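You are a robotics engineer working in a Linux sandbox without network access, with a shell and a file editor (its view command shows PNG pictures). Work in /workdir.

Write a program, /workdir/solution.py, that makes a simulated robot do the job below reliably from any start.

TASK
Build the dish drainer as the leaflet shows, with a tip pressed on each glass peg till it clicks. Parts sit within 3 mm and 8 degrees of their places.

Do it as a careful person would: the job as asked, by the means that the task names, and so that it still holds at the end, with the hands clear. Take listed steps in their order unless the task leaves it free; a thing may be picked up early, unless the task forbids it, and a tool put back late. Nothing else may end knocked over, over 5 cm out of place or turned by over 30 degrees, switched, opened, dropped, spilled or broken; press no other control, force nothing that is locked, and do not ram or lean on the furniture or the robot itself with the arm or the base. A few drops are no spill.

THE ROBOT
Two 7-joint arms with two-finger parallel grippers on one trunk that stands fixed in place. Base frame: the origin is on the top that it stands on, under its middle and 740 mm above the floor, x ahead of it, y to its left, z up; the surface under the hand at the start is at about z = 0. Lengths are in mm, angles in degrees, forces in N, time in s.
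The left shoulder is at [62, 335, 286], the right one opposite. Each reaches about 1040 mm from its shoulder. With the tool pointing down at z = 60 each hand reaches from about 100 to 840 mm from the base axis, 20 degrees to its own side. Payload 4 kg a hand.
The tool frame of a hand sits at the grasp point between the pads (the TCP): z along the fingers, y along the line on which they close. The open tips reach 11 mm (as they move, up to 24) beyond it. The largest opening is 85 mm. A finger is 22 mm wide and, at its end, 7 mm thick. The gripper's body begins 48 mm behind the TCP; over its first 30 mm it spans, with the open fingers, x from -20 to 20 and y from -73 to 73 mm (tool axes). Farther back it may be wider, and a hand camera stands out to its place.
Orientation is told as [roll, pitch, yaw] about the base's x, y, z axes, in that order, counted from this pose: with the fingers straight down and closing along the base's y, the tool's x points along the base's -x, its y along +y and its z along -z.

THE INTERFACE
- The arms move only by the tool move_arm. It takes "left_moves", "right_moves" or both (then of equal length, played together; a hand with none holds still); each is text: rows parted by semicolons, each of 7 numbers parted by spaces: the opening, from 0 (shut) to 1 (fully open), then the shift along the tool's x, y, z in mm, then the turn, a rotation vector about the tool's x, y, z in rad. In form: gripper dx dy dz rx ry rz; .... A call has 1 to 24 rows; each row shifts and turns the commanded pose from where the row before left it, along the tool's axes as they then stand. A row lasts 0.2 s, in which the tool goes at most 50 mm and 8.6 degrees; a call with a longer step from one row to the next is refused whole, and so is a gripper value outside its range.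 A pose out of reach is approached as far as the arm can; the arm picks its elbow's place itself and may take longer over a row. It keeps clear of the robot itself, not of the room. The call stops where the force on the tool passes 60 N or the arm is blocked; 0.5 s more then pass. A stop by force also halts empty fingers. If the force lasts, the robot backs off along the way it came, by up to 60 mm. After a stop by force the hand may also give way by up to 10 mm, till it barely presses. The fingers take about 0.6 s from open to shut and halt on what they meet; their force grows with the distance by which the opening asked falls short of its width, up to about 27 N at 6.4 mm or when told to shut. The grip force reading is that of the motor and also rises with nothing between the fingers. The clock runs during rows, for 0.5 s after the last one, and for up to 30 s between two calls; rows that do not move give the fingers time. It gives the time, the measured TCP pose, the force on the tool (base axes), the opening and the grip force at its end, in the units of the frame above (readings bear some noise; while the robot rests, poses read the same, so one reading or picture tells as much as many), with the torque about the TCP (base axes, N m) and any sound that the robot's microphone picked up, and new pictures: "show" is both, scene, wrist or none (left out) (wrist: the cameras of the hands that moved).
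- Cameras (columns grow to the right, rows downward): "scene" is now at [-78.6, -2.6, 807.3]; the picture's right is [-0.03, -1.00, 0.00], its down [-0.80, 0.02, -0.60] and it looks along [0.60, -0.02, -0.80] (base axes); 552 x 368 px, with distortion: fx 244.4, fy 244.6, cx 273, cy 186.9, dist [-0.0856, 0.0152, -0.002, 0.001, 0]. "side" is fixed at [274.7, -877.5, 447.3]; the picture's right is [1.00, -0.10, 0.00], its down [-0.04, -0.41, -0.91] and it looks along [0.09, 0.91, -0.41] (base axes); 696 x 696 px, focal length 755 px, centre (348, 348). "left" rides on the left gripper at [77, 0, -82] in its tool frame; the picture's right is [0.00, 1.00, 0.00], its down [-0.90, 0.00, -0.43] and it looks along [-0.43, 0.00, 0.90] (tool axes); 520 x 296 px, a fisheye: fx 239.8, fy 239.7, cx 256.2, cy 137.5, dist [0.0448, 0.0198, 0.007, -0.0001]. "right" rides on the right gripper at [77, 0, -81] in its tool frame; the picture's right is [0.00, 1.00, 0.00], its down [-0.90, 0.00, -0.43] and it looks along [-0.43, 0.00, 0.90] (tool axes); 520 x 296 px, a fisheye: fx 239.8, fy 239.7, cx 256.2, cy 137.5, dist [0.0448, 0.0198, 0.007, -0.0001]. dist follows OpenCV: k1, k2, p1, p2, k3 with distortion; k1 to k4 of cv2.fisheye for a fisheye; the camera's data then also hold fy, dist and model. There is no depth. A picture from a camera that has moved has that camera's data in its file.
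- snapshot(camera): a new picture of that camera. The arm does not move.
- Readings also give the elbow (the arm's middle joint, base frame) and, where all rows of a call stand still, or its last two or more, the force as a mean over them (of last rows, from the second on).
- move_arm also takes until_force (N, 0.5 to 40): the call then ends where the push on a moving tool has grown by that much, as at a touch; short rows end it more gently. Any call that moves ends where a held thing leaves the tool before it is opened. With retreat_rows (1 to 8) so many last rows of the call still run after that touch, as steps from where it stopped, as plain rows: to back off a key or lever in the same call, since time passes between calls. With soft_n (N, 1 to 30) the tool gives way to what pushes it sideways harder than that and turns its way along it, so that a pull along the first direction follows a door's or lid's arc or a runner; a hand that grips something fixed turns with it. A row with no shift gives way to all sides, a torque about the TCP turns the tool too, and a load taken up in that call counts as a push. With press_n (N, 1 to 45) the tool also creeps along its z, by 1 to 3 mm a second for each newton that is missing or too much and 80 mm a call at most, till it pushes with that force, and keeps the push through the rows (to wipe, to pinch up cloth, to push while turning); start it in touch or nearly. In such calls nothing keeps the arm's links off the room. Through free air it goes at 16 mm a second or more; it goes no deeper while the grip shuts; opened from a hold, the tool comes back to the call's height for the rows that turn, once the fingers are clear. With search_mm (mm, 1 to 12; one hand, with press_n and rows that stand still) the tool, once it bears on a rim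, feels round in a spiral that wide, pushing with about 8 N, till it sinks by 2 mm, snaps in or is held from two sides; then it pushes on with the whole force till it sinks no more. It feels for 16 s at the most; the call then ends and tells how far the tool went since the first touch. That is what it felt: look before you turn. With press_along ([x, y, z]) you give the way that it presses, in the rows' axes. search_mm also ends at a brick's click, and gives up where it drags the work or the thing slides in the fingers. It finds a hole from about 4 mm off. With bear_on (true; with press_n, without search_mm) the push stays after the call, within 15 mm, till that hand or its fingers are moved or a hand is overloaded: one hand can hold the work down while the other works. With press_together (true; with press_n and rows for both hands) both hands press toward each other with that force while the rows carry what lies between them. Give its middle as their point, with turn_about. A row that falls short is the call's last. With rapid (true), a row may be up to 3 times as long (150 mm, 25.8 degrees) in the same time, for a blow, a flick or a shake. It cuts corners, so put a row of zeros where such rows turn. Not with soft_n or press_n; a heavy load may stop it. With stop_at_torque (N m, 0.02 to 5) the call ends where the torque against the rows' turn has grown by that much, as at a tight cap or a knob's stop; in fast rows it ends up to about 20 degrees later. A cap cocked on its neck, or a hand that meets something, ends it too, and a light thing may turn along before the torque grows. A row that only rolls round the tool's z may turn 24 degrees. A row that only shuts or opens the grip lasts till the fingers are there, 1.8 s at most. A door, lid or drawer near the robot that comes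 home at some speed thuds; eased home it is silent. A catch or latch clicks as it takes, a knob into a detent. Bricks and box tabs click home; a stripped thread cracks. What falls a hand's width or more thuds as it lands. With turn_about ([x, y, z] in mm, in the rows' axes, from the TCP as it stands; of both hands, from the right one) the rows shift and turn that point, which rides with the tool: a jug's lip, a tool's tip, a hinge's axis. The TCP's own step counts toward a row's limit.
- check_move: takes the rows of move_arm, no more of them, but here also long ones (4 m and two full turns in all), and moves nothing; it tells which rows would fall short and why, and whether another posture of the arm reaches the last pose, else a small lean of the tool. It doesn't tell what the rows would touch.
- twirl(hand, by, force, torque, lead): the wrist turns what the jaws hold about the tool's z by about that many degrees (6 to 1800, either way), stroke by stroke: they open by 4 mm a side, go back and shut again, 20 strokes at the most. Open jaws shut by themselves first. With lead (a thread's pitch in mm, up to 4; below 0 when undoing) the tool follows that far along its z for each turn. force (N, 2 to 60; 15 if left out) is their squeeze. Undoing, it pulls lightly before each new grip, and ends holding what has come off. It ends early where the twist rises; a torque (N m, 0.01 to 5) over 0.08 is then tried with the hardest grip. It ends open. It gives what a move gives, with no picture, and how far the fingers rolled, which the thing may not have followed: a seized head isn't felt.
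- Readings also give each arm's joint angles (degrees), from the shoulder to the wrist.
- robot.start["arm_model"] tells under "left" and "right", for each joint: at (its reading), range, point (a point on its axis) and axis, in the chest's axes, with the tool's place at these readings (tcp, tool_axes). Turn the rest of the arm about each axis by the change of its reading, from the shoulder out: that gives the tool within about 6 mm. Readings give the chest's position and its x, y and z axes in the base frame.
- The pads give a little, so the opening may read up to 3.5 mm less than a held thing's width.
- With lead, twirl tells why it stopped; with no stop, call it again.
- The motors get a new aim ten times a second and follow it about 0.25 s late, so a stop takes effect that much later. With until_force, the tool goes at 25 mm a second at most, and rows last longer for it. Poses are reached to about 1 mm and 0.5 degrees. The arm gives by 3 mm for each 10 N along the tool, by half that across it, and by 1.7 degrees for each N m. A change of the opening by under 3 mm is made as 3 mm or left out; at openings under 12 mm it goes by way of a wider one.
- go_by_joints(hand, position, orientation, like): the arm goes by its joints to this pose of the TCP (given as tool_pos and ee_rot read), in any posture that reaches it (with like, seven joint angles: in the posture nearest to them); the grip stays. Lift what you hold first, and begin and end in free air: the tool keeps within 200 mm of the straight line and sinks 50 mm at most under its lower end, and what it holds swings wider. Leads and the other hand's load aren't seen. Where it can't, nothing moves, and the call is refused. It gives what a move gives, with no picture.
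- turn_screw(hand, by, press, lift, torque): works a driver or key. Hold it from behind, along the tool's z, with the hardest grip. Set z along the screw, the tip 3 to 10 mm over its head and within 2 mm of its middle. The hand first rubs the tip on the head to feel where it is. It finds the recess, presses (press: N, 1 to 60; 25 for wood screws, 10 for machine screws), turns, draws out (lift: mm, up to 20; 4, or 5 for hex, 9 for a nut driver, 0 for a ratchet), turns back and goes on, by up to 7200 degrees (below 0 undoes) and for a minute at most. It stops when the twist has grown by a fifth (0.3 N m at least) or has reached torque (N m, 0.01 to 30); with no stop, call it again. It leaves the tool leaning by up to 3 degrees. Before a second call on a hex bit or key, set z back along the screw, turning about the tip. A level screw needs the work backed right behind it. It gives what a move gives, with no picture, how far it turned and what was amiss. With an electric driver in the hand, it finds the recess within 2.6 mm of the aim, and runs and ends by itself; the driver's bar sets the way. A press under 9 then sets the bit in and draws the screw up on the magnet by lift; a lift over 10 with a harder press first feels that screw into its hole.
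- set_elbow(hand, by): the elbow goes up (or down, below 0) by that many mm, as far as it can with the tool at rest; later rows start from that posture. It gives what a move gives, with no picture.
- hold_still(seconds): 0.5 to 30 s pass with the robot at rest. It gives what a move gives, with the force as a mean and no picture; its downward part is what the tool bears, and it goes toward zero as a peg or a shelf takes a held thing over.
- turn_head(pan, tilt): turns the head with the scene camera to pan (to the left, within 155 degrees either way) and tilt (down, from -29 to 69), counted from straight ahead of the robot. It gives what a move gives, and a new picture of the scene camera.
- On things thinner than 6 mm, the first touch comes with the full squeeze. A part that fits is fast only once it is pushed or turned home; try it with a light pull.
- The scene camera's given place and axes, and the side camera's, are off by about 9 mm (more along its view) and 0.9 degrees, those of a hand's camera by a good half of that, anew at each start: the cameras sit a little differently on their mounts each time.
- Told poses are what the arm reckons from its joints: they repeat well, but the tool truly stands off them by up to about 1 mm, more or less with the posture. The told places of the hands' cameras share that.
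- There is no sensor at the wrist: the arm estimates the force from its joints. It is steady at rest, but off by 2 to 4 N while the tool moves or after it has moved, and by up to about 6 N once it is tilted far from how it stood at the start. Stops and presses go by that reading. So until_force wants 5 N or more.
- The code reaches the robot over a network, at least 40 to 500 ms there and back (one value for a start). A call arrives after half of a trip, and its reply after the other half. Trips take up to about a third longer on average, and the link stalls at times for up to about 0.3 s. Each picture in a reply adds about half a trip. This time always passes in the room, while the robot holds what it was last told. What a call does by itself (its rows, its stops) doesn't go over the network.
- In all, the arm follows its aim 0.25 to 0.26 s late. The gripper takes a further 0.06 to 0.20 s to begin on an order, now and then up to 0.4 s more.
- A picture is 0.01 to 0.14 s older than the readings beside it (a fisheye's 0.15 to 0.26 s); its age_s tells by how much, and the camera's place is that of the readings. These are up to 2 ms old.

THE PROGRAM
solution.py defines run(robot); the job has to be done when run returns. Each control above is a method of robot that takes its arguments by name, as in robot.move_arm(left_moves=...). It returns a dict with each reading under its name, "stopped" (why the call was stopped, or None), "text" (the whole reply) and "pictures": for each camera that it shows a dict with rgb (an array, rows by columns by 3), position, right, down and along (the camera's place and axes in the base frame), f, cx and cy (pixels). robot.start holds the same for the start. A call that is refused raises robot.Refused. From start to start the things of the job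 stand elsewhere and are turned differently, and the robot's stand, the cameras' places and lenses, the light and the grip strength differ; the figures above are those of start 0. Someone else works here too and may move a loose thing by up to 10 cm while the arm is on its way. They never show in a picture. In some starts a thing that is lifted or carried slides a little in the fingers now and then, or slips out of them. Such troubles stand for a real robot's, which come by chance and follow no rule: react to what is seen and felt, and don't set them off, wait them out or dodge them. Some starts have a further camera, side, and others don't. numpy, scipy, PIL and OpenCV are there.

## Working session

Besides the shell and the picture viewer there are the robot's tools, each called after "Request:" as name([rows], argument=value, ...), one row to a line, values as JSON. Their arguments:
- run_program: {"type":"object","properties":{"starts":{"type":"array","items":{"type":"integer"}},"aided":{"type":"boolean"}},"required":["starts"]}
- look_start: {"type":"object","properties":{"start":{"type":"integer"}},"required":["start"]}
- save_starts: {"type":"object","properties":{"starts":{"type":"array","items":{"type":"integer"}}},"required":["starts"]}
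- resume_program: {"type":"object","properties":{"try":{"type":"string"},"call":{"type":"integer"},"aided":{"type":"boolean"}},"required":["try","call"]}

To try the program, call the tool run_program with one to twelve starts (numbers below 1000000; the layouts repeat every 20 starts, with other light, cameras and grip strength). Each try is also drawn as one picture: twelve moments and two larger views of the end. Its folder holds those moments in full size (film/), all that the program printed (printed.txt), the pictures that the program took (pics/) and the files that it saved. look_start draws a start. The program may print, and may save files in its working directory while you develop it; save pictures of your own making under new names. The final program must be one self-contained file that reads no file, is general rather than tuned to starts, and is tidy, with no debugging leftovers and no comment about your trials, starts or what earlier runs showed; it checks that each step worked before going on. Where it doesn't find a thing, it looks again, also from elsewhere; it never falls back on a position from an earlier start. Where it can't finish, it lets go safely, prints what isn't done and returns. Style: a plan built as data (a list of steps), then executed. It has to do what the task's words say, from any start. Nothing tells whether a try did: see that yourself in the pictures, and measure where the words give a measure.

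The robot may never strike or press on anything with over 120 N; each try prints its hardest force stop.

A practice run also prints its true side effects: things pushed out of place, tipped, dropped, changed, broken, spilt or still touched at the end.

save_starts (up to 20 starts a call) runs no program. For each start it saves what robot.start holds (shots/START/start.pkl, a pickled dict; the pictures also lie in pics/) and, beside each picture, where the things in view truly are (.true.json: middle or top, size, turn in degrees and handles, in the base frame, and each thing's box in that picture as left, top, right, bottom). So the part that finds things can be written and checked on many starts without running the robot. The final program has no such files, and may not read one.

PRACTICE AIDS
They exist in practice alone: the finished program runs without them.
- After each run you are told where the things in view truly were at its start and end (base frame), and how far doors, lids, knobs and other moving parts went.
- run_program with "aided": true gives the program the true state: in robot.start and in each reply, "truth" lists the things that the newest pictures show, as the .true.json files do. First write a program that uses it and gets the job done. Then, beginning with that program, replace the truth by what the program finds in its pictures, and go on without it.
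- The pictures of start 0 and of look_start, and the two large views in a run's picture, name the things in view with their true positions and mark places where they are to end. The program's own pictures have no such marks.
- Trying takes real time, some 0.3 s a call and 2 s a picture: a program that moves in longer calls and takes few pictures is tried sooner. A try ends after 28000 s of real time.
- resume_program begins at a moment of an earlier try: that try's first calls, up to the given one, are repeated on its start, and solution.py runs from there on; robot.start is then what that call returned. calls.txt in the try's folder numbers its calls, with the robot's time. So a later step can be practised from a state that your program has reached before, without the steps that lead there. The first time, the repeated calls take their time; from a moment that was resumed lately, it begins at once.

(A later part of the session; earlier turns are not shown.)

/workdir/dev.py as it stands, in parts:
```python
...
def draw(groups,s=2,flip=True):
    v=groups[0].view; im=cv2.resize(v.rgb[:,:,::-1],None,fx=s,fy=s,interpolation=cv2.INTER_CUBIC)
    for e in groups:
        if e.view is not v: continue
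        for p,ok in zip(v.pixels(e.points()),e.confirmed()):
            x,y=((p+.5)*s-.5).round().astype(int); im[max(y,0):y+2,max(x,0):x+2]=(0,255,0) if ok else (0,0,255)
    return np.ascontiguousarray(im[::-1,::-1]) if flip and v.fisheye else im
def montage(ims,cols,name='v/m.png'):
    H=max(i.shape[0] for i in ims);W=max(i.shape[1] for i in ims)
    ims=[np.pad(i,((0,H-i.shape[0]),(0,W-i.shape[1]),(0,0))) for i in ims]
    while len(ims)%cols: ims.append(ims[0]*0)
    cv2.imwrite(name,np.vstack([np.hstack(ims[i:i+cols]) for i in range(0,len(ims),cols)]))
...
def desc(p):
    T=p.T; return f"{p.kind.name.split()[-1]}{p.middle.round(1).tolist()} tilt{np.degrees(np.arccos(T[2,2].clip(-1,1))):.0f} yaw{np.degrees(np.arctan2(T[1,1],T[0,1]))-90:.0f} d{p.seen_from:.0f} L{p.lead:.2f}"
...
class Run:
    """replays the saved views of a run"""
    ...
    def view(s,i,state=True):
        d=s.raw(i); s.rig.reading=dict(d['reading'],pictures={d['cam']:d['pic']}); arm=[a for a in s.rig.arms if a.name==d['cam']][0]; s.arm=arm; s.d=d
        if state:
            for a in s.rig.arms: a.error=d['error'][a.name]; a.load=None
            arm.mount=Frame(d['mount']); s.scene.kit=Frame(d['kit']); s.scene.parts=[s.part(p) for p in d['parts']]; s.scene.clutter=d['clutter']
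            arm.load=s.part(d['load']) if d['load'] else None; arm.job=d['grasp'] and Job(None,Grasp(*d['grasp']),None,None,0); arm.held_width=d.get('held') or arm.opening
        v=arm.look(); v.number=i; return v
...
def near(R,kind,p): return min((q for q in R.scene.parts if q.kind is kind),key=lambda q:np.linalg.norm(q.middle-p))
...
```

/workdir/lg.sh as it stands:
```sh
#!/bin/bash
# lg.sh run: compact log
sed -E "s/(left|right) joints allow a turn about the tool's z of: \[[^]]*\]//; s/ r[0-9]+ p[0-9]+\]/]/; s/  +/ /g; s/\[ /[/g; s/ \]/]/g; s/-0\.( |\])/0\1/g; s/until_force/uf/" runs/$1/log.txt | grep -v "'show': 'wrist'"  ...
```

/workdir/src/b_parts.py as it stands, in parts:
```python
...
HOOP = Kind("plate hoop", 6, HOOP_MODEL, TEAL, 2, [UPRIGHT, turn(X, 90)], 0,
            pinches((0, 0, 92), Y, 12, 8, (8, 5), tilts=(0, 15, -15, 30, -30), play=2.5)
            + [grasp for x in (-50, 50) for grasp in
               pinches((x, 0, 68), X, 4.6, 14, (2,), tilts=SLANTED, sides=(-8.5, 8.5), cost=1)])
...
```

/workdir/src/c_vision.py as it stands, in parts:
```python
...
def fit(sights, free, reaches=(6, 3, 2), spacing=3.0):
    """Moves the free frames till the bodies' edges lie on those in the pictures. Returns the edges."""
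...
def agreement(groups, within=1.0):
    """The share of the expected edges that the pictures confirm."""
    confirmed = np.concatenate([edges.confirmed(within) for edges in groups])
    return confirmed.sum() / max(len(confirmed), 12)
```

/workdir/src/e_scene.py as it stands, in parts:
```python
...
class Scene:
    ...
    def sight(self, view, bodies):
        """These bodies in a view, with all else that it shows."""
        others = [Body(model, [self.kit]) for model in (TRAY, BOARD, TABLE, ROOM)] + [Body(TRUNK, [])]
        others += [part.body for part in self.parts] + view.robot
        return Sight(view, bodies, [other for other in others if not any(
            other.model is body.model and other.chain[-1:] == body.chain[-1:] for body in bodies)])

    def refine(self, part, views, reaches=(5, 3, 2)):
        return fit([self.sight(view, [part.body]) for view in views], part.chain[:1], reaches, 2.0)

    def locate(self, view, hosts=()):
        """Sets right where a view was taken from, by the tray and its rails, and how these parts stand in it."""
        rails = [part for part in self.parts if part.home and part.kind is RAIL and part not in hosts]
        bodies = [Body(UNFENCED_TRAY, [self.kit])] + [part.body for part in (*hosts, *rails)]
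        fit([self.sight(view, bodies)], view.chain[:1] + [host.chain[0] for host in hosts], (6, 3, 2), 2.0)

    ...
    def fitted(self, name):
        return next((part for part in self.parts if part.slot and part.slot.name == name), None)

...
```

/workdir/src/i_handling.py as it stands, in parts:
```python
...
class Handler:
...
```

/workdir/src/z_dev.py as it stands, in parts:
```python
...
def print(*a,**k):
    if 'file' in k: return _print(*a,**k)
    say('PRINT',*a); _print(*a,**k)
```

```bash
cd /workdir && ./lg.sh 015_start48 200 | sed -n '/===== hoop 1/,/===== hoop 4/p' | cut -c1-190 | head -90
```

```text
[1000s c411] ===== hoop 1
[1002s c412] job 0.2s hoop[415.3, 172.6, 59.8] tilt0 yaw0 d0 L1.00 right g0 cost0.56 pick tilt0 cam0 place tilt0 cam-0
[1011s c416] FORGET hoop[415.3, 172.6, 59.8] tilt0 yaw0 d0 L1.00
[1011s c416] view 82 (14.4s) -hoop[415.3, 172.6, 59.8] tilt0 yaw0 d0 L1.00; +hoop[394.0, 168.9, 67.0] tilt12 yaw1 d200 L0.10;
[1011s c416] PRINT hoop 1: things are not as they were last seen round the plate hoop
[1024s c420] FORGET hoop[394.0, 168.9, 67.0] tilt12 yaw1 d200 L0.10
[1024s c420] view 83 (0.2s) -hoop[394.0, 168.9, 67.0] tilt12 yaw1 d200 L0.10; +hoop[415.0, 169.3, 59.7] tilt0 yaw0 d0 L1.00;
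[1026s c421] job 0.2s hoop[415.0, 169.3, 59.7] tilt0 yaw0 d0 L1.00 right g2 cost0.69 pick tilt15 cam0 place tilt15 cam-0
[1032s c424] view 84 (0.1s)
[1040s c428] taken w 12.0 load [-0.3 0. -0.2 0. -0.1 0.]
[1042s c429] mv 4 {} foot [57.9 248.4 139.7 2. -0.1 0.5] F [-0.4 0.8 -1.6] w 12.0
[1047s c431] mv 3 {} foot [-0.2 0.2 29.7 -0.1 0.2 -0.1] F [-0.4 -0.3 -0.8] w 12.0
[1048s c432] align 85 load [0 -0.1 -0.5 -0.1 0.6 0.2] tool [0.3 0.2 -0.6] ok 0.87 TRUE[-0.1 -1.2 -1.5]
[1051s c433] mv 4 {'uf': 7} foot [0.2 -0.4 22.5 -0.2 -0.3 0.2] F [-0.6 -0.2 -1.7] w 12.0
[1052s c434] align 86 load [-0.1 -0.2 0.2 -0.6 -0.1 -0.2] tool [0.1 -0.4 -0.4] ok 0.86 TRUE[0.3 -1.5 -1.7]
[1055s c435] mv 4 {'uf': 7} foot [-1. -0.1 19.1 0.3 0.1 -0.2] F [-1. -0.5 -1.7] w 12.0
[1058s c436] mv 10 {'uf': 7} foot [0.6 0.3 15. 0.1 -0.3 0.] F [-1.2 -0.9 -1.8] w 12.0 stopped in row 9 (right hand): F
[1059s c437] mv 2 {} foot [0.3 -0.4 20.7 0. -0.2 0] F [-1.1 -0.2 -2.1] w 12.0
[1061s c438] align 87 load [0.1 -0.2 0.2 -0.3 -0.3 0] tool [0 -0.5 0] ok 0.85 TRUE[0.1 -1.2 -1.8]
[1063s c439] mv 3 {'uf': 7} foot [0.2 -3.8 18.7 -0.2 0 -0.1] F [-1.4 0. -1.9] w 12.0
[1066s c440] mv 12 {'uf': 7} foot [-0.6 -4. 6.5 -0.2 0 -0.1] F [-0.4 0.2 -1.2] w 12.0
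[1066s c440] PRINT hoop 1: the plate hoop did not touch where it should
[1075s c444] align 88 load [0.3 0.6 0.6 1.2 -2.2 0.2] tool [0.5 -0.3 1.9] ok 0.64 TRUE[2. -0.2 -2.]
[1079s c446] align 89 load [0.1 0.1 -0.4 0.5 0.4 0] tool [0.6 0.6 0.7] ok 0.77 TRUE[1.5 0.3 -1.5]
[1087s c450] align 90 load [0.3 0.1 -0.5 0.3 -0.6 0.2] tool [-0.4 0.2 0.2] ok 0.70 TRUE[0.6 -0.1 -1.8]
[1093s c452] ! move_arm stopped in row 11 (right hand): the force on the tool changed by as much as was asked; the commanded pose now lies on the row's line, as far along as the tool got
[1094s c453] gauge [0.4 0. -0.7]
[1096s c454] align 91 load [0. 0.1 0.1 0.4 -0.3 0.2] tool [-0.2 -0.2 0.6] ok 0.74 TRUE[0.9 0.3 -1.7]
[1111s c461] job 0.1s hoop[415.3, 172.6, 59.8] tilt0 yaw0 d0 L1.00 right g2 cost0.72 pick tilt15 cam0 place tilt15 cam0
[1114s c463] view 92 (0.1s)
[1123s c467] taken w 12.0 load [0.2 0. 0 0. 0. 0.]
[1125s c468] mv 4 {} foot [60.6 247.8 140.8 0.9 0.1 0.2] F [-1.9 -0.1 -2.3] w 12.0
[1130s c470] mv 4 {} foot [-0.1 0.4 30.3 0. 0 -0.1] F [-1. -0.3 -0.3] w 12.0
[1131s c471] align 93 load [-1.2 -0.2 1.8 -0.6 0.3 0.1] tool [0 0 -1.] ok 0.81 TRUE[-0.5 0.2 -1.2]
[1134s c472] mv 4 {'uf': 7} foot [0.3 0.2 23. 0.1 -0.1 0.4] F [-1.2 0.1 -0.2] w 12.0
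[1135s c473] align 94 load [0.2 -0.3 0.2 -0.9 -0.4 -0.3] tool [-0.1 -0.4 -0.3] ok 0.86 TRUE[-0.7 -0.4 -1.5]
[1138s c474] mv 4 {'uf': 7} foot [0.4 -0.1 19.1 -0.4 0 -0.1] F [-1.1 0.5 0.4] w 12.0
[1141s c475] mv 10 {'uf': 7} foot [0.8 -0.5 15.2 -0.4 0 -0.2] F [-1.5 0.3 1.4] w 12.0 stopped in row 9 (right hand): F
[1142s c476] mv 2 {} foot [0.6 -0.4 20.7 -0.4 0.1 0] F [-0.6 0.3 -1.1] w 12.0
[1143s c477] align 95 load [0.2 0 0.2 -0.1 -0.5 0.] tool [-0.1 0.1 0.] ok 0.85 TRUE[0.1 -1.4 -1.8]
[1146s c478] mv 4 {'uf': 7} foot [1.1 -3.6 18.5 -0.1 -0.2 -0.2] F [-0.5 0.6 -0.9] w 12.0
[1149s c479] mv 12 {'uf': 7} foot [0.5 -3. 7.7 -0.1 -0.2 -0.1] F [0. -0.5 -0.7] w 12.0
[1149s c479] PRINT hoop 1: the plate hoop did not touch where it should
[1158s c483] align 96 load [0.4 0.8 -0.2 1.9 -0.5 0.4] tool [-0.9 0.6 1.3] ok 0.77 TRUE[0.7 0.4 -0.9]
[1162s c485] align 97 load [-0.2 -0.2 0 -0.3 0.3 -0.2] tool [0.2 0.2 0.3] ok 0.82 TRUE[0.9 -0.3 -1.2]
[1177s c492] job 0.3s hoop[415.3, 172.6, 59.8] tilt0 yaw0 d0 L1.00 right g2 cost0.71 pick tilt15 cam0 place tilt15 cam0
[1181s c494] view 98 (0.1s)
[1190s c498] taken w 12.0 load [0 0. -0.2 0. -0.1 0.]
[1192s c499] mv 4 {} foot [59.2 249.4 141.1 0.4 0.5 0.1] F [-0.8 0.4 -1.7] w 12.0
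[1197s c501] mv 4 {} foot [-0.2 0.9 29.9 0. 0.1 0] F [-0.2 -0.1 -0.8] w 12.0
[1198s c502] align 99 load [-0.7 -0.1 0.7 -0.2 0.1 0.3] tool [0 0.2 -1.2] ok 0.80 TRUE[0.1 0.4 -1.1]
[1200s c503] mv 4 {'uf': 7} foot [-0.1 -0.5 22.2 -0.2 -0.1 -0.4] F [-0.1 0.2 -0.2] w 12.0
[1202s c504] align 100 load [-0.2 0.3 0.2 0.9 0.1 0.2] tool [-0.2 -0.3 -0.4] ok 0.77 TRUE[0.3 1.3 -1.1]
[1204s c505] mv 3 {'uf': 7} foot [-0.4 -0.1 19.3 -0.1 0.1 0.2] F [0.3 -0.2 0.] w 12.0
[1207s c506] mv 10 {'uf': 7} foot [-0.5 0 9.7 -0.1 0.1 0.2] F [-0.2 -0.1 -0.8] w 12.0
[1210s c507] mv 11 {'uf': 9} foot [-0.5 0.1 -6.1 0 0.1 0.2] F [-0.3 0.2 -1.8] w 12.0
[1212s c508] mv 1 {} foot [-0.4 -0.1 -6. -0.1 0.1 0.2] F [-0.1 0.1 -1.8] w 12.0
[1216s c511] misfit hoop 1 [101] [-6. 0.2] 0.95
[1216s c511] ===== hoop 2
[1219s c512] job 0.1s hoop[415.2, 206.6, 59.8] tilt0 yaw0 d0 L1.00 right g0 cost0.85 pick tilt0 cam0 place tilt0 cam-0
[1225s c514] FORGET hoop[415.2, 206.6, 59.8] tilt0 yaw0 d0 L1.00
[1225s c514] view 102 (4.0s) -hoop[415.2, 206.6, 59.8] tilt0 yaw0 d0 L1.00; +hoop[401.8, 203.3, 60.8] tilt1 yaw1 d201 L0.22;
[1225s c514] PRINT hoop 2: things are not as they were last seen round the plate hoop
[1238s c518] FORGET hoop[401.8, 203.3, 60.8] tilt1 yaw1 d201 L0.22
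[1238s c518] view 103 (0.3s) -hoop[401.8, 203.3, 60.8] tilt1 yaw1 d201 L0.22; +hoop[414.7, 204.3, 60.0] tilt3 yaw-0 d0 L1.00;
[1240s c519] job 0.2s hoop[414.7, 204.3, 60.0] tilt3 yaw-0 d0 L1.00 right g2 cost1.01 pick tilt15 cam-1 place tilt15 cam-0
[1250s c523] view 104 (0.1s)
[1259s c527] taken w 12.0 load [-0.3 0. 0.1 0. -0.2 0.]
[1260s c528] mv 3 {} foot [59. 254.4 95.6 4.6 0.1 -0.1] F [-0.7 -0.4 -1.3] w 12.0
[1265s c530] mv 4 {} foot [-1.1 0.4 29.8 0.2 0.4 -0.3] F [-0.6 -0.3 -0.3] w 12.0
[1266s c531] align 105 load [-0.4 -0.2 0 -0.6 0.3 0.] tool [-0.3 -0.1 0.2] ok 0.84 TRUE[0.2 0.5 -1.7]
[1269s c532] mv 4 {'uf': 7} foot [-1.5 -0.4 22.6 -0.4 0.2 0.] F [-1. -0.3 -0.5] w 12.0
[1270s c533] align 106 load [0.2 0. 0.1 0.2 -0.4 0.] tool [0.3 0 -0.2] ok 0.81 TRUE[0.3 0.9 -1.4]
[1273s c534] mv 4 {'uf': 7} foot [-0.3 0.2 18.3 0.1 -0.1 0] F [-0.2 0.3 -0.4] w 12.0
[1275s c535] mv 9 {'uf': 7} foot [-0.5 0.9 10. 0.2 -0.1 0] F [-0.2 0.9 0.4] w 12.0
[1279s c536] mv 11 {'uf': 9} foot [-0.8 0.3 -5.4 0.5 -0.2 0] F [0.5 2.1 -0.7] w 12.0
[1280s c537] mv 1 {} foot [-1. 0.1 -5.5 0.3 -0.1 0.] F [0.4 1.4 -0.3] w 12.0
[1284s c540] misfit hoop 2 [107] [-6.4 1.5] 0.88
[1284s c540] ===== hoop 3
[1287s c541] job 0.1s hoop[415.2, 240.6, 59.8] tilt0 yaw0 d0 L1.00 right g0 cost1.17 pick tilt0 cam0 place tilt0 cam0
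[1294s c543] FORGET hoop[415.2, 240.6, 59.8] tilt0 yaw0 d0 L1.00
[1294s c543] view 108 (6.9s) -hoop[415.2, 240.6, 59.8] tilt0 yaw0 d0 L1.00; +hoop[408.4, 235.3, 79.7] tilt1 yaw3 d201 L-0.09;
[1294s c543] PRINT hoop 3: things are not as they were last seen round the plate hoop
[1309s c547] FORGET hoop[408.4, 235.3, 79.7] tilt1 yaw3 d201 L-0.09
[1309s c547] view 109 (0.3s) -hoop[408.4, 235.3, 79.7] tilt1 yaw3 d201 L-0.09; +hoop[414.8, 239.4, 59.7] tilt3 yaw0 d0 L1.00;
[1311s c548] job 0.3s hoop[414.8, 239.4, 59.7] tilt3 yaw0 d0 L1.00 right g2 cost1.15 pick tilt15 cam-1 place tilt15 cam0
[1318s c551] view 110 (0.1s)
[1326s c555] taken w 12.0 load [-0.7 0. -0.1 0. -0.2 0.]
[1328s c556] mv 3 {} foot [59.7 253.9 97. 3.1 0.1 -0.5] F [-1.3 0.3 -0.7] w 12.0
[1333s c558] mv 4 {} foot [1.1 0.9 29.3 0. 0.1 0.4] F [-0.7 -1. -0.7] w 12.0
```

```bash
cd /workdir && export OMP_NUM_THREADS=1 OPENBLAS_NUM_THREADS=1 && cat > t39.py <<'EOF'
from dev import *
R=Run('015_start48'); sc=R.scene; ims=[]
v=R.view(82); p=near(R,HOOP,(415,172,60)); ims.append(cv2.resize(v.rgb[::-1,::-1,::-1],None,fx=2,fy=2)); g=sc.refine(p,[v]); print(agreement(g,1.2),desc(p)); ims.append(draw(g,2))
for i in (87,100):
    v=R.view(i); arm=R.arm; h=Handler(R.rig,sc,R.mover); hosts=[sc.fitted('rail 1'),sc.fitted('rail 2')]
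    sc.locate(v,hosts); g=fit([sc.sight(v,v.robot[-1:])],arm.load.chain[:1],(6,3,2),2.0); print(agreement(g,1.2)); ims.append(draw(g,2))
montage(ims,2)
EOF
python3 t39.py
```

```text
0.1509433962264151 hoop[415.1, 175.4, 59.8] tilt1 yaw1 d0 L1.00
0.846441947565543
0.7658536585365854
```

View /workdir/v/m.png

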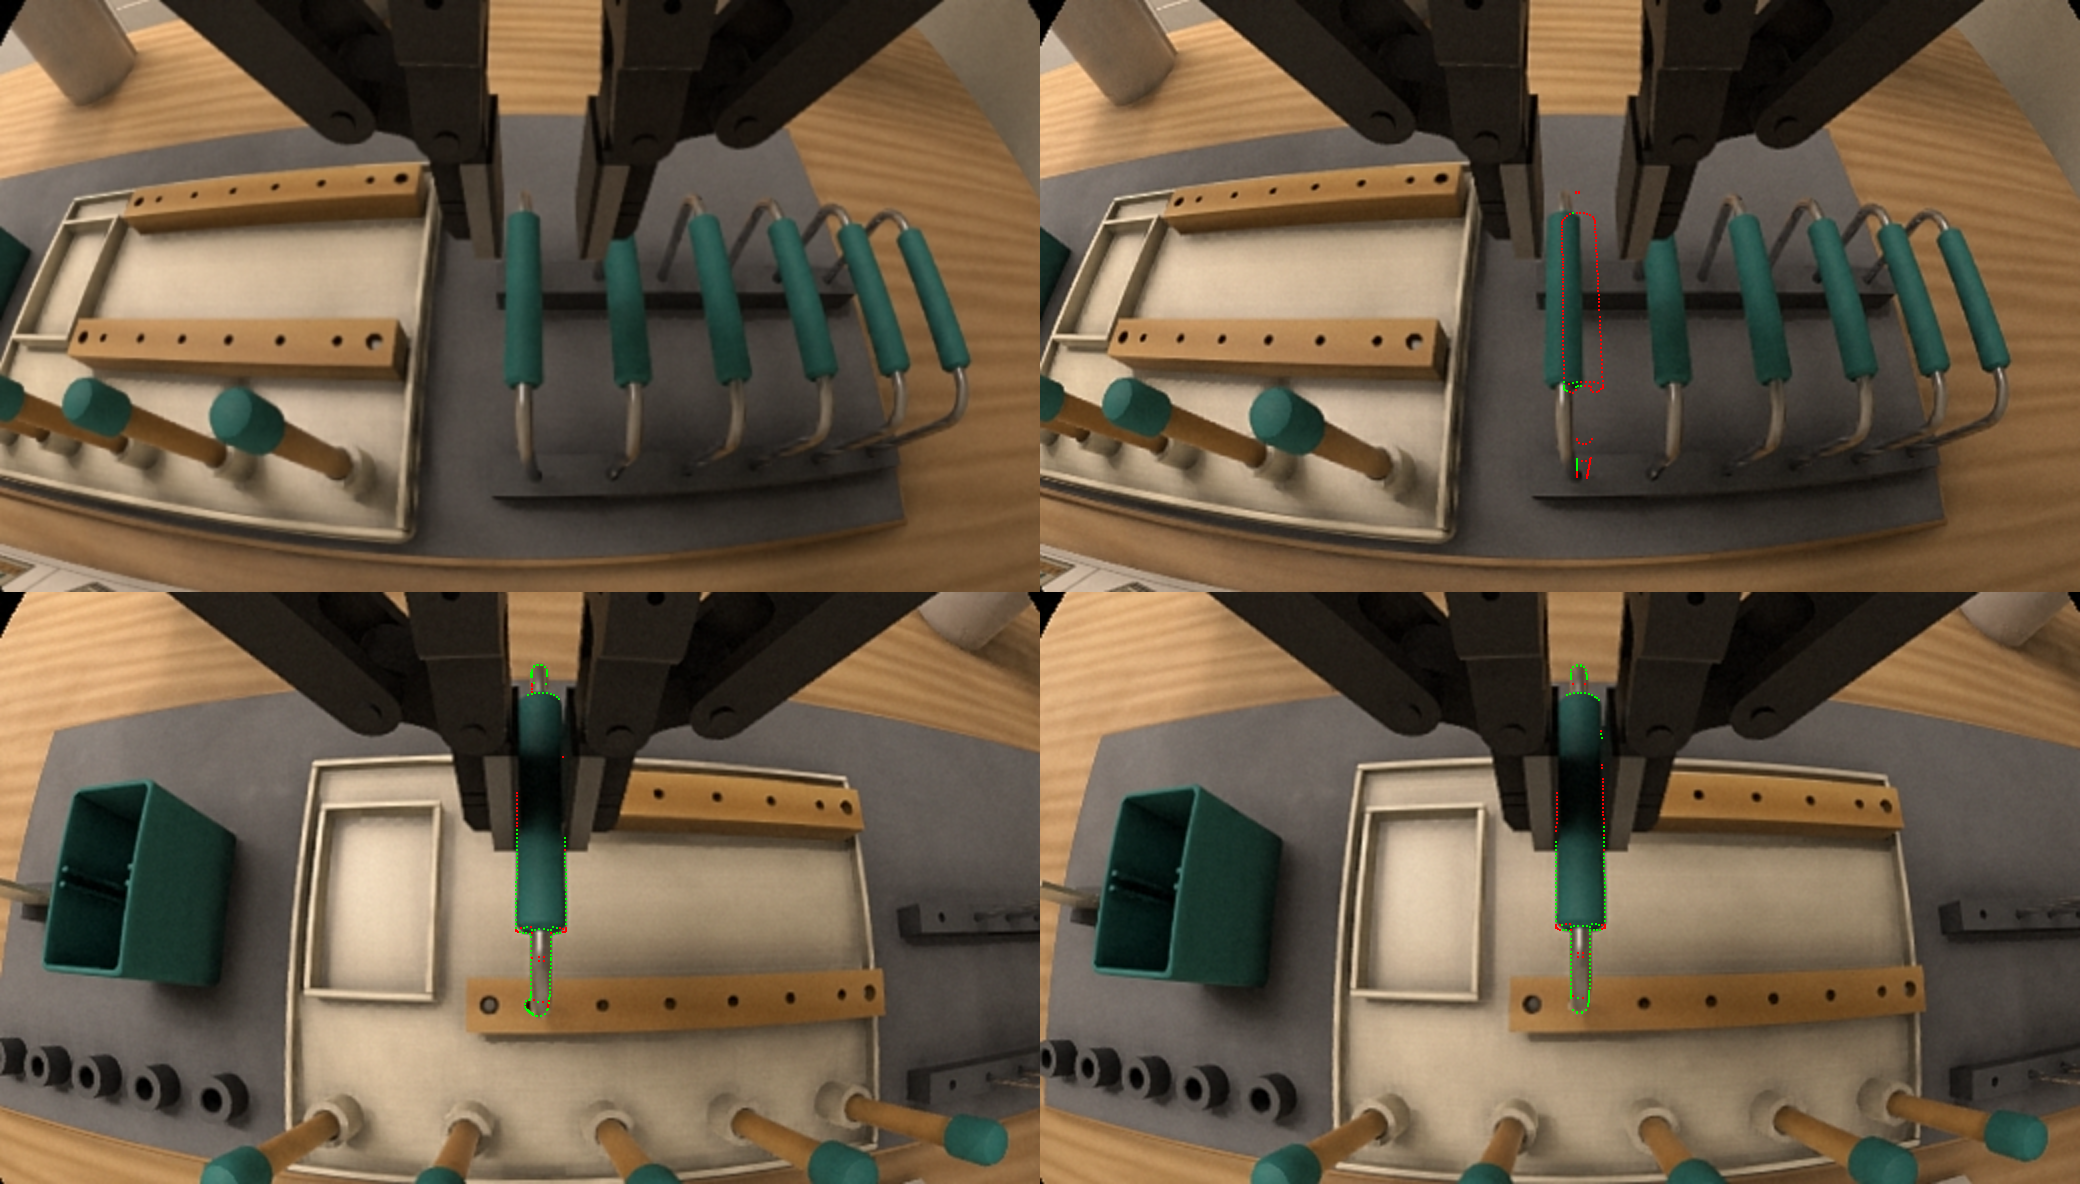

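```bash
cd /workdir && for s in 42 47; do ./lg.sh 015_start$s 200 | sed -n '/===== rail 1/,/===== rail 2/p' | cut -c1-190 | head -50; echo; done;  ./lg.sh 015_start49 200 | sed -n '/===== rail 2/,/===== hoop 1/p' | cut -c1-190 | head -50
```

```text
[627s c330] ===== rail 1
[637s c335] view 63 (0.8s)
[639s c336] job 0.2s rail[241.6, 307.7, 21.1] tilt0 yaw0 d177 L0.81 right g0 cost1.28 pick tilt0 cam90 place tilt0 cam90
[654s c344] view 64 (2.3s)
[663s c348] ! move_arm stopped in row 5 (right hand): the held thing left the tool; the commanded pose is now the measured one
[663s c348] PRINT rail 1: the bamboo rail slipped out of the right hand
[672s c353] view 65 (1.5s) +rail[240.9, 304.9, 22.5] tilt0 yaw-2 d268 L0.20;
[672s c353] search done; missing []
[686s c359] view 66 (4.2s)
[692s c360] job 0.3s rail[241.0, 304.8, 22.8] tilt0 yaw-2 d192 L1.12 right g0 cost0.94 pick tilt0 cam88 place tilt0 cam90
[704s c365] view 67 (3.3s) -rail[240.9, 304.5, 22.7] tilt0 yaw-2 d160 L1.12; +rail[240.9, 304.5, 22.7] tilt0 yaw-2 d158 L0.38;
[714s c369] taken w 24.0 load [0. 0.2 0.5 0.2 0. 0.]
[714s c370] mv 3 {} foot [-115.8 252.2 41.9 0 -0.2 -2.3] F [1.1 -1.2 0.] w 0.0 stopped in row 1 (right hand): the held thing left the tool
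[714s c370] PRINT rail 1: the bamboo rail slipped out of the right hand
[727s c375] view 68 (3.1s) +rail[241.7, 301.6, 22.3] tilt1 yaw-1 d273 L0.21;
[727s c375] search done; missing []
[737s c379] view 69 (2.3s)
[740s c380] job 0.2s rail[241.6, 301.4, 22.8] tilt0 yaw-1 d192 L0.34 right g0 cost0.82 pick tilt0 cam89 place tilt0 cam90
[750s c385] view 70 (2.3s)
[759s c389] taken w 24.0 load [0. -0.2 0.6 0 0. 0.]
[761s c390] mv 3 {} foot [-113.6 248. 103. -0.3 -0.2 -1.2] F [-0.3 1. -0.6] w 24.0
[765s c392] mv 4 {} foot [0.2 0.9 29. -0.1 -0.2 -0.1] F [-1.1 1.3 0.3] w 24.0
[766s c393] align 71 load [0.1 0 -0.7 0. 0.6 -0.3] tool [0.1 -0.4 1.6] ok 0.98 TRUE[-1.7 0.2 0.]
[767s c394] mv 4 {'uf': 7} foot [0.7 0.1 20.8 0.4 -0.1 0.3] F [-0.3 0.8 1.3] w 24.0
[768s c395] align 72 load [0.2 0. -0.2 0. 0.1 0.] tool [0.5 -0.1 -0.3] ok 0.98 TRUE[-2.2 0.2 0.2]
[770s c396] mv 4 {'uf': 7} foot [0.3 0.7 17.2 0 0 0.2] F [0.7 1. 1.4] w 24.0
[773s c397] mv 10 {'uf': 7} foot [-0.4 0.9 8.8 -0.1 0.1 0.1] F [-1.6 1.7 1.6] w 24.0
[775s c398] mv 10 {'uf': 9} foot [-0.5 1. 0.3 -0.1 0 0.2] F [-1.8 1.8 3.1] w 24.0 stopped in row 9 (right hand): F
[776s c399] mv 1 {} foot [-0.4 0.9 0.3 -0.1 -0.1 0.2] F [-1.3 3.3 2.3] w 24.0
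[780s c402] misfit rail 1 [73] [1.7 0.5] 0.98
[780s c402] ===== rail 2

[878s c380] ===== rail 1
[889s c385] view 74 (17.7s) -rail[245.8, 432.7, 23.4] tilt0 yaw1 d172 L0.20; -rail[194.7, 383.6, 23.2] tilt0 yaw6 d196 L0.17; +rail[245.8, 432.7, 23.4] tilt0 yaw1 d172 L0.45; +rail[194.6, 38
[900s c386] job 0.4s rail[194.6, 383.6, 23.2] tilt0 yaw6 d198 L0.47 right g0 cost1.41 pick tilt0 cam96 place tilt0 cam90
[916s c393] view 75 (1.4s)
[926s c397] ! move_arm stopped in row 6 (right hand): the held thing left the tool; the commanded pose is now the measured one
[926s c397] PRINT rail 1: the bamboo rail slipped out of the right hand
[946s c405] view 77 (4.8s) +rail[196.7, 379.3, 22.2] tilt1 yaw9 d305 L0.13;
[946s c405] search done; missing []
[961s c409] view 78 (7.0s)
[966s c410] job 1.1s rail[195.9, 381.0, 23.1] tilt0 yaw9 d197 L1.22 right g0 cost1.39 pick tilt0 cam99 place tilt0 cam90
[985s c417] view 79 (4.6s)
[999s c421] ! move_arm stopped in row 6 (right hand): the held thing left the tool; the commanded pose is now the measured one
[999s c421] PRINT rail 1: the bamboo rail slipped out of the right hand
[1027s c430] view 81 (10.6s) +rail[196.7, 364.3, 22.1] tilt180 yaw8 d305 L0.05;
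[1027s c430] search done; missing []
[1040s c434] view 82 (5.0s) -rail[196.4, 365.6, 22.3] tilt180 yaw7 d197 L0.05; +rail[195.5, 378.5, 23.1] tilt0 yaw7 d198 L0.27;
[1045s c435] job 0.2s rail[195.5, 378.5, 23.1] tilt0 yaw7 d198 L0.27 right g0 cost1.37 pick tilt0 cam97 place tilt0 cam90
[1063s c442] view 83 (11.5s)
[1075s c446] taken w 24.1 load [0. -0.2 0. 0.3 0. 0.]
[1081s c448] mv 6 {} foot [-1. -0.6 27.5 0.5 0.2 0.] F [-0.4 -1.6 -1.1] w 24.1
[1082s c449] align 84 load [-0.1 -0.1 -0.4 0 0.6 0.4] tool [-0.3 -0.4 -0.3] ok 0.97 TRUE[0.6 0.3 0.5]
[1085s c450] mv 4 {'uf': 7} foot [0.1 -0.2 21. -0.3 -0.1 0.2] F [-1.1 -2. -1.3] w 24.1
[1086s c451] align 85 load [0.1 0. -0.1 0 0. 0] tool [-0.4 -0.4 0.5] ok 0.95 TRUE[0.2 0.3 0.8]
[1088s c452] mv 4 {'uf': 7} foot [-0.6 -0.5 17.3 -0.3 -0.1 0.1] F [-0.1 -1.8 -1.5] w 24.1
[1091s c453] mv 10 {'uf': 7} foot [0.1 -0.2 8.3 0. 0.1 -0.3] F [-1. -1.4 -1.6] w 24.1
[1094s c454] mv 10 {'uf': 9} foot [-0.2 -0.1 0.6 0.4 0. -0.3] F [-0.9 -1.1 -0.4] w 24.1 stopped in row 9 (right hand): F
[1095s c455] mv 1 {} foot [-0.2 -0.1 0.6 0.4 0. -0.3] F [-0.2 -1.8 1.3] w 24.1
[1099s c458] misfit rail 1 [86] [4.4 1.1] 0.91
[1112s c463] misfit rail 1 [86, 87] [1.2 0.8] 0.91
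[1112s c463] ===== rail 2

[1376s c562] ===== rail 2
[1388s c566] view 99 (2.2s) -rail[319.1, 410.4, 37.7] tilt88 yaw-170 d187 L0.00; +rail[315.6, 418.3, 21.7] tilt1 yaw10 d202 L0.04;
[1404s c570] view 100 (8.7s)
[1411s c571] job 0.9s rail[317.0, 418.0, 21.7] tilt0 yaw10 d201 L0.28 left g6 cost2.61 pick tilt0 cam-80 place tilt0 cam-90
[1433s c578] view 101 (6.0s)
[1447s c582] ! move_arm stopped in row 5 (left hand): the held thing left the tool; the commanded pose is now the measured one
[1447s c582] PRINT rail 2: the bamboo rail slipped out of the left hand
[1472s c591] view 104 (7.4s) +rail[318.3, 420.9, 22.1] tilt1 yaw10 d245 L0.20;
[1472s c591] search done; missing []
[1486s c594] view 105 (0.2s)
[1488s c595] job 0.9s rail[318.2, 421.4, 21.9] tilt0 yaw10 d259 L0.71 left g22 cost2.21 pick tilt0 cam-80 place tilt0 cam-90
[1500s c600] view 106 (7.4s) -rail[318.3, 421.3, 22.4] tilt0 yaw10 d153 L0.71; +rail[318.3, 421.3, 22.4] tilt0 yaw10 d154 L0.34;
[1513s c604] ! move_arm stopped in row 5 (left hand): the held thing left the tool; the commanded pose is now the measured one
[1513s c604] PRINT rail 2: the bamboo rail slipped out of the left hand
[1525s c609] view 107 (8.2s) +rail[321.5, 397.5, 39.9] tilt92 yaw-170 d226 L0.10;
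[1525s c609] search done; missing []
[1546s c614] view 108 (5.1s) -rail[323.6, 399.1, 38.0] tilt88 yaw-170 d189 L0.10; +rail[318.1, 421.9, 21.8] tilt0 yaw10 d205 L0.20;
[1563s c617] view 109 (9.2s)
[1572s c618] job 0.9s rail[318.0, 421.5, 21.7] tilt0 yaw10 d212 L1.06 left g22 cost2.70 pick tilt0 cam-80 place tilt0 cam-90
[1596s c626] view 110 (2.2s)
[1606s c630] taken w 24.0 load [0. -0.1 0.5 0.2 0. 0.]
[1608s c631] mv 3 {} foot [12.3 269.9 101.5 0 -0.2 10.1] F [1.4 -0.9 -1.2] w 24.0
[1613s c633] mv 3 {} foot [0.3 1. 28.2 -0.2 -0.1 -0.1] F [0.6 -0.7 -0.2] w 24.0
[1614s c634] align 111 load [-0.2 -0.2 0. -0.1 -0.1 0.4] tool [0.5 -0.3 -0.6] ok 0.97 TRUE[-0.2 0.1 0.7]
[1617s c635] mv 4 {'uf': 7} foot [-0.4 0.1 21.2 0. 0.1 0.1] F [0.3 -0.7 -0.8] w 24.0
[1618s c636] align 112 load [0.2 -0.1 -0.4 0.1 0.2 0.] tool [0. 0. 0.] ok 0.97 TRUE[-0.2 0.5 0.7]
[1620s c637] mv 5 {'uf': 7} foot [0.2 0.8 16.9 -0.2 0.1 0.] F [0.6 -0.2 -1.6] w 24.0
[1623s c638] mv 9 {'uf': 7} foot [0.2 0.2 8.4 -0.2 -0.1 -0.1] F [2.9 -0.9 -0.5] w 24.0
[1626s c639] mv 10 {'uf': 9} foot [0.4 0. 1.2 -0.3 0 -0.1] F [1.3 -1.4 -0.5] w 24.0 stopped in row 9 (left hand): F
[1627s c640] mv 1 {} foot [0.4 0.1 1.2 -0.2 0 0.] F [1.2 -1.4 -1.5] w 24.0
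[1632s c643] misfit rail 2 [113] [2.8 0.5] 1.0
[1642s c648] misfit rail 2 [113, 114] [1.1 0.6] 0.99
[1642s c648] ===== hoop 1
```

```bash
cd /workdir && ./lg.sh 015_start42 200 | sed -n '/===== hoop 1/,/===== hoop 2/p' | grep -v " mv \|align" | cut -c1-190 | head -20; ./lg.sh 015_start42 200 | sed -n '/===== hoop 6/,/===== pot/p' | cut -c1-190 | head -24; echo; ./lg.sh 015_start49 200 | sed -n '/===== divider/,$p' | cut -c1-220 | head -40; echo;  ./lg.sh 015_start46 200 | sed -n '/===== tip 4/,/===== rail 1/p' | grep -v " mv \|align" | cut -c1-170 | head -50
```

```text
[855s c436] ===== hoop 1
[857s c437] job 0.2s hoop[365.7, 222.5, 59.8] tilt0 yaw-0 d0 L1.00 right g0 cost0.79 pick tilt0 cam-0 place tilt0 cam0
[866s c441] view 80 (0.3s)
[874s c445] ! move_arm stopped in row 6 (right hand): the held thing left the tool; the commanded pose is now the measured one
[874s c445] PRINT hoop 1: the plate hoop slipped out of the right hand
[1147s c526] search done; missing ['plate hoop']
[1152s c527] job 0.2s hoop[365.7, 256.5, 59.7] tilt0 yaw-0 d0 L1.00 left g0 cost0.83 pick tilt0 cam-0 place tilt0 cam0
[1161s c530] view 105 (5.0s)
[1173s c534] taken w 12.0 load [0.9 0. 0.6 0. -0.4 0.]
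[1195s c547] misfit hoop 1 [108] [-6.8 0.6] 0.93
[1195s c547] ===== hoop 2
[1360s c627] ===== hoop 6
[1586s c690] search done; missing ['plate hoop']
[1586s c690] ===== pot
[1713s c743] ===== hoop 6
[1752s c750] view 161 (3.0s) +hoop[354.1, 171.9, 33.6] tilt68 yaw7 d266 L0.76;
[1752s c750] search done; missing []
[1752s c750] job 0.2s hoop[354.1, 171.9, 33.6] tilt68 yaw7 d266 L0.76 None
[1752s c750] PRINT hoop 6: no hand gets at a plate hoop
[1762s c753] view 162 (5.2s)
[1762s c753] job 0.0s hoop[355.1, 172.5, 36.1] tilt71 yaw9 d260 L0.56 None
[1762s c753] PRINT hoop 6: no hand gets at a plate hoop
[1776s c756] view 163 (3.0s)
[1776s c756] job 0.0s hoop[354.0, 171.4, 34.5] tilt70 yaw7 d194 L0.92 None
[1776s c756] PRINT hoop 6: no hand gets at a plate hoop
[1783s c759] view 164 (2.8s)
[1783s c759] job 0.1s hoop[355.5, 168.1, 32.0] tilt70 yaw16 d196 L0.72 None
[1783s c759] PRINT hoop 6: no hand gets at a plate hoop
[1799s c763] view 165 (6.7s) -hoop[353.4, 171.6, 32.3] tilt67 yaw5 d192 L0.00; +hoop[353.5, 171.6, 32.4] tilt67 yaw4 d198 L1.07;
[1799s c763] job 0.2s hoop[353.5, 171.6, 32.4] tilt67 yaw4 d198 L1.07 None
[1799s c763] PRINT hoop 6: no hand gets at a plate hoop
[1812s c767] view 166 (6.8s)
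[1812s c767] job 0.1s hoop[354.9, 172.9, 35.1] tilt70 yaw9 d261 L0.53 None
[1812s c767] PRINT hoop 6: no hand gets at a plate hoop
[1827s c770] view 167 (4.0s)

[1984s c802] ===== divider
[1984s c802] job 0.3s divider[358.3, -234.9, 58.1] tilt0 yaw0 d0 L1.00 left g0 cost0.57 pick tilt0 cam-90 place tilt0 cam-90
[1998s c806] view 145 (0.1s)
[2006s c810] taken w 12.1 load [0. 0.1 0.1 0. 0. 0.]
[2008s c811] mv 3 {} foot [3.4 -232.3 97.7 0.4 0.3 1.] F [1. -1.1 -0.9] w 12.1
[2010s c812] ! go_by_joints heard: thud stopped (left hand): the held thing left the tool; the commanded pose is now the measured one
[2010s c812] PRINT divider: the pot divider slipped out of the left hand
[2182s c861] view 164 (1.3s) +divider[398.3, -162.8, 15.5] tilt87 yaw-98 d416 L-0.08;
[2182s c861] search done; missing []
[2190s c864] FORGET divider[398.3, -162.8, 15.5] tilt87 yaw-98 d416 L-0.08
[2190s c864] view 165 (0.9s) -divider[398.3, -162.8, 15.5] tilt87 yaw-98 d416 L-0.08;
[2337s c903] search done; missing ['pot divider']
[2337s c903] ===== REVIEW
[2354s c909] misfit peg 1 [180, 181, 182] [0 0.3] 0.94
[2354s c909] misfit peg 2 [180, 181, 182] [0 0.4] 0.9
[2354s c909] misfit peg 3 [180, 181, 182] [0 0.3] 0.87
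[2354s c909] misfit peg 4 [180, 181, 182] [0 0.6] 0.8
[2354s c909] misfit peg 5 [180, 181, 182] [0.1 0.7] 0.76
[2354s c909] misfit tip 1 [180, 181, 182] [-0.6 0.4] 1.0
[2354s c909] misfit tip 2 [180, 181, 182] [-0.6 1.2] 1.0
[2354s c909] misfit tip 3 [180, 181, 182] [-0.1 0.4] 1.0
[2354s c909] misfit tip 4 [180, 181, 182] [0.1 1.1] 1.0
[2354s c909] misfit tip 5 [180, 181, 182] [0.2 0.9] 0.96
[2354s c909] misfit rail 1 [180, 181, 182] [0. 0.4] 0.91
[2354s c909] misfit rail 2 [180, 181, 182] [-0.2 0.2] 0.74
[2354s c909] misfit hoop 1 [180, 181, 182] [-5.4 1.4] 0.9
[2354s c909] misfit hoop 2 [180, 181, 182] [-5.6 2.] 0.9
[2354s c909] misfit hoop 3 [180, 181, 182] [-5.8 0.1] 0.86
[2354s c909] misfit hoop 4 [180, 181, 182] [-5.7 1.5] 0.82
[2354s c909] misfit hoop 5 [180, 181, 182] [-6. 0.6] 0.78
[2354s c909] misfit hoop 6 [180, 181, 182] [-5.7 1.4] 0.82
[2354s c909] misfit pot [180, 181, 182] [0.3 0.2] 0.94
[2354s c909] ===== divider
[2354s c909] PRINT TIME UP

[604s c245] ===== tip 4
[606s c246] job 0.0s tip[193.0, -22.0, 8.6] tilt90 yaw-181 d189 L0.34 None
[614s c250] view 49 (1.0s)
[617s c251] job 0.0s tip[193.0, -22.0, 8.6] tilt90 yaw-181 d189 L0.34 None
[617s c251] job 0.9s tip[200.2, -261.6, 10.5] tilt0 yaw-0 d199 L0.73 None
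[617s c251] job 0.2s tip[193.0, -22.0, 8.6] tilt90 yaw-181 d189 L0.34 None
[617s c251] job 4.9s tip[200.2, -261.6, 10.5] tilt0 yaw-0 d199 L0.73 None
[617s c251] job 1.8s tip[193.0, -22.0, 8.6] tilt90 yaw-181 d189 L0.34 left g25 cost1.99 pick tilt0 cam-1 place tilt0 cam-0
[636s c256] view 50 (4.0s)
[648s c260] taken w 13.9 load [-0.4 0. 0.2 0. 0. 0.]
[648s c260] SET_DOWN [328. 102. 50.]
[652s c262] PRINT tip 4: the peg tip slipped out of the left hand
[661s c266] view 51 (3.1s) +tip[300.1, 116.2, 29.6] tilt90 yaw4 d273 L0.02;
[661s c266] search done; missing []
[672s c270] view 52 (2.5s) -tip[299.6, 116.1, 29.5] tilt90 yaw3 d199 L0.02; +tip[299.6, 116.2, 29.6] tilt90 yaw3 d199 L0.21;
[685s c274] view 53 (1.8s) -tip[300.0, 116.0, 29.6] tilt90 yaw3 d198 L0.21; +tip[300.8, 115.0, 30.9] tilt85 yaw-1 d199 L0.35;
[689s c275] job 0.0s tip[300.8, 115.0, 30.9] tilt85 yaw-1 d199 L0.35 None
[689s c275] job 0.5s tip[200.2, -261.6, 10.5] tilt0 yaw-0 d199 L0.73 None
[689s c275] job 0.3s tip[300.8, 115.0, 30.9] tilt85 yaw-1 d199 L0.35 None
[689s c275] job 3.9s tip[200.2, -261.6, 10.5] tilt0 yaw-0 d199 L0.73 None
[689s c275] job 1.5s tip[300.8, 115.0, 30.9] tilt85 yaw-1 d199 L0.35 left g24 cost1.97 pick tilt6 cam-1 place tilt0 cam-0
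[705s c280] view 54 (3.1s) -tip[299.6, 116.0, 29.6] tilt87 yaw3 d175 L0.35; +tip[299.3, 116.0, 28.5] tilt88 yaw4 d175 L0.36;
[716s c284] taken w 13.9 load [0.4 0. -0.1 0. 0 0.]
[716s c284] SET_DOWN [324. 102. 50.]
[727s c289] ! move_arm stopped in row 17 (left hand): the force on the tool changed by as much as was asked; the commanded pose now lies on the row's line, as far along a
[742s c298] view 56 (2.6s) -tip[327.8, 103.9, 29.9] tilt90 yaw-180 d196 L0.00; +tip[327.6, 103.6, 29.5] tilt90 yaw0 d197 L0.07;
[752s c302] view 57 (1.6s)
[770s c309] view 58 (1.7s)
[773s c310] job 0.0s tip[328.0, 102.9, 29.5] tilt90 yaw1 d192 L0.45 None
[773s c310] job 0.8s tip[200.2, -261.6, 10.5] tilt0 yaw-0 d199 L0.73 None
[773s c310] job 0.1s tip[328.0, 102.9, 29.5] tilt90 yaw1 d192 L0.45 None
[773s c310] job 3.8s tip[200.2, -261.6, 10.5] tilt0 yaw-0 d199 L0.73 None
[773s c310] PRINT tip 4: no hand gets at a peg tip
[789s c315] view 59 (6.0s)
[811s c322] view 60 (3.2s)
[821s c326] view 61 (1.9s) -tip[327.7, 103.0, 29.5] tilt90 yaw-1 d198 L0.18; +tip[327.7, 102.9, 29.5] tilt90 yaw-1 d198 L0.21;
[825s c327] job 0.0s tip[327.7, 102.9, 29.5] tilt90 yaw-1 d198 L0.21 None
[835s c331] view 62 (1.2s) -tip[201.0, -261.3, 10.5] tilt0 yaw-0 d197 L0.00; +tip[201.1, -261.3, 10.5] tilt0 yaw-0 d199 L0.04;
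[844s c335] view 63 (3.3s)
[855s c339] view 64 (1.1s)
[857s c340] job 0.0s tip[327.7, 102.9, 29.5] tilt90 yaw-1 d198 L0.21 None
[857s c340] job 0.4s tip[200.0, -260.7, 10.5] tilt0 yaw-0 d198 L0.34 None
[857s c340] job 0.1s tip[327.7, 102.9, 29.5] tilt90 yaw-1 d198 L0.21 None
[857s c340] job 3.0s tip[200.0, -260.7, 10.5] tilt0 yaw-0 d198 L0.34 None
[857s c340] job 2.2s tip[327.7, 102.9, 29.5] tilt90 yaw-1 d198 L0.21 left g24 cost1.96 pick tilt0 cam-1 place tilt0 cam-0
[875s c345] view 65 (3.1s) -tip[327.7, 103.3, 29.6] tilt90 yaw0 d173 L0.21; +tip[327.3, 103.3, 28.7] tilt87 yaw0 d173 L0.25;
[885s c349] taken w 13.9 load [-0.4 0. 0.5 0. 0 0.]
[885s c349] SET_DOWN [354. 102. 50.]
[896s c354] ! move_arm stopped in row 17 (left hand): the force on the tool changed by as much as was asked; the commanded pose now lies on the row's line, as far along a
[912s c363] view 67 (6.1s) -tip[357.0, 102.5, 29.2] tilt90 yaw-180 d198 L0.00; +tip[358.6, 102.5, 31.0] tilt84 yaw-1 d198 L0.16;
```

View /workdir/runs/015_start42/film.png

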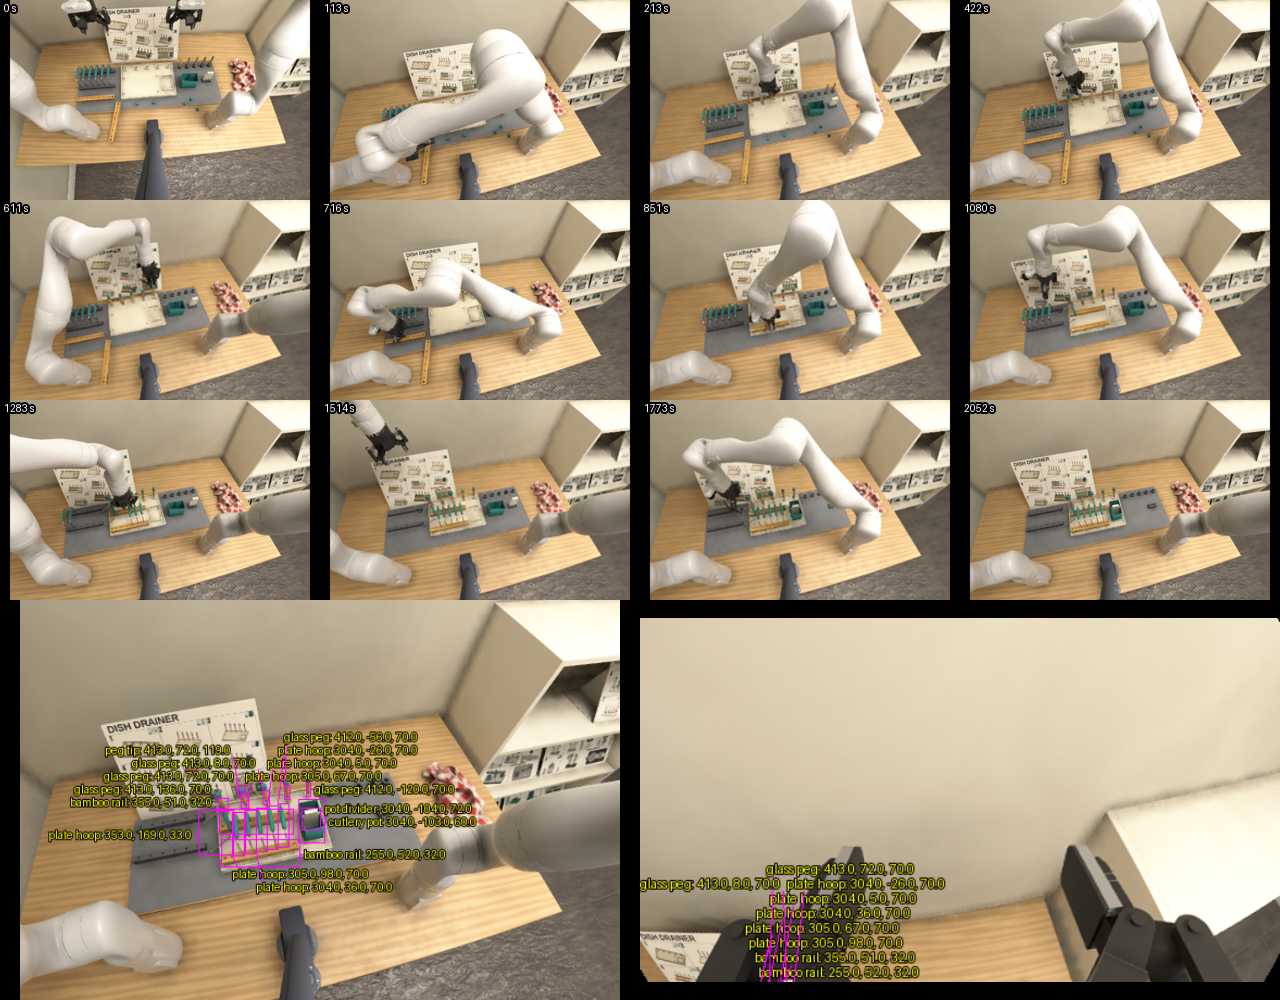

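```bash
cd /workdir && export OMP_NUM_THREADS=1 OPENBLAS_NUM_THREADS=1 && cat > t40.py <<'EOF'
from dev import *
ims=[]
for run,ids in (('015_start42',(81,82,83,163)),('015_start49',(146,147,148,165))):
    R=Run(run)
    for i in ids:
        v=R.view(i); im=cv2.resize(v.rgb[::-1,::-1,::-1],None,fx=1.5,fy=1.5,interpolation=cv2.INTER_CUBIC); cv2.putText(im,f'{i}',(5,20),0,.7,(0,255,255),2); ims.append(im)
montage(ims,2)
EOF
python3 t40.py
```

```text
(no output)
```

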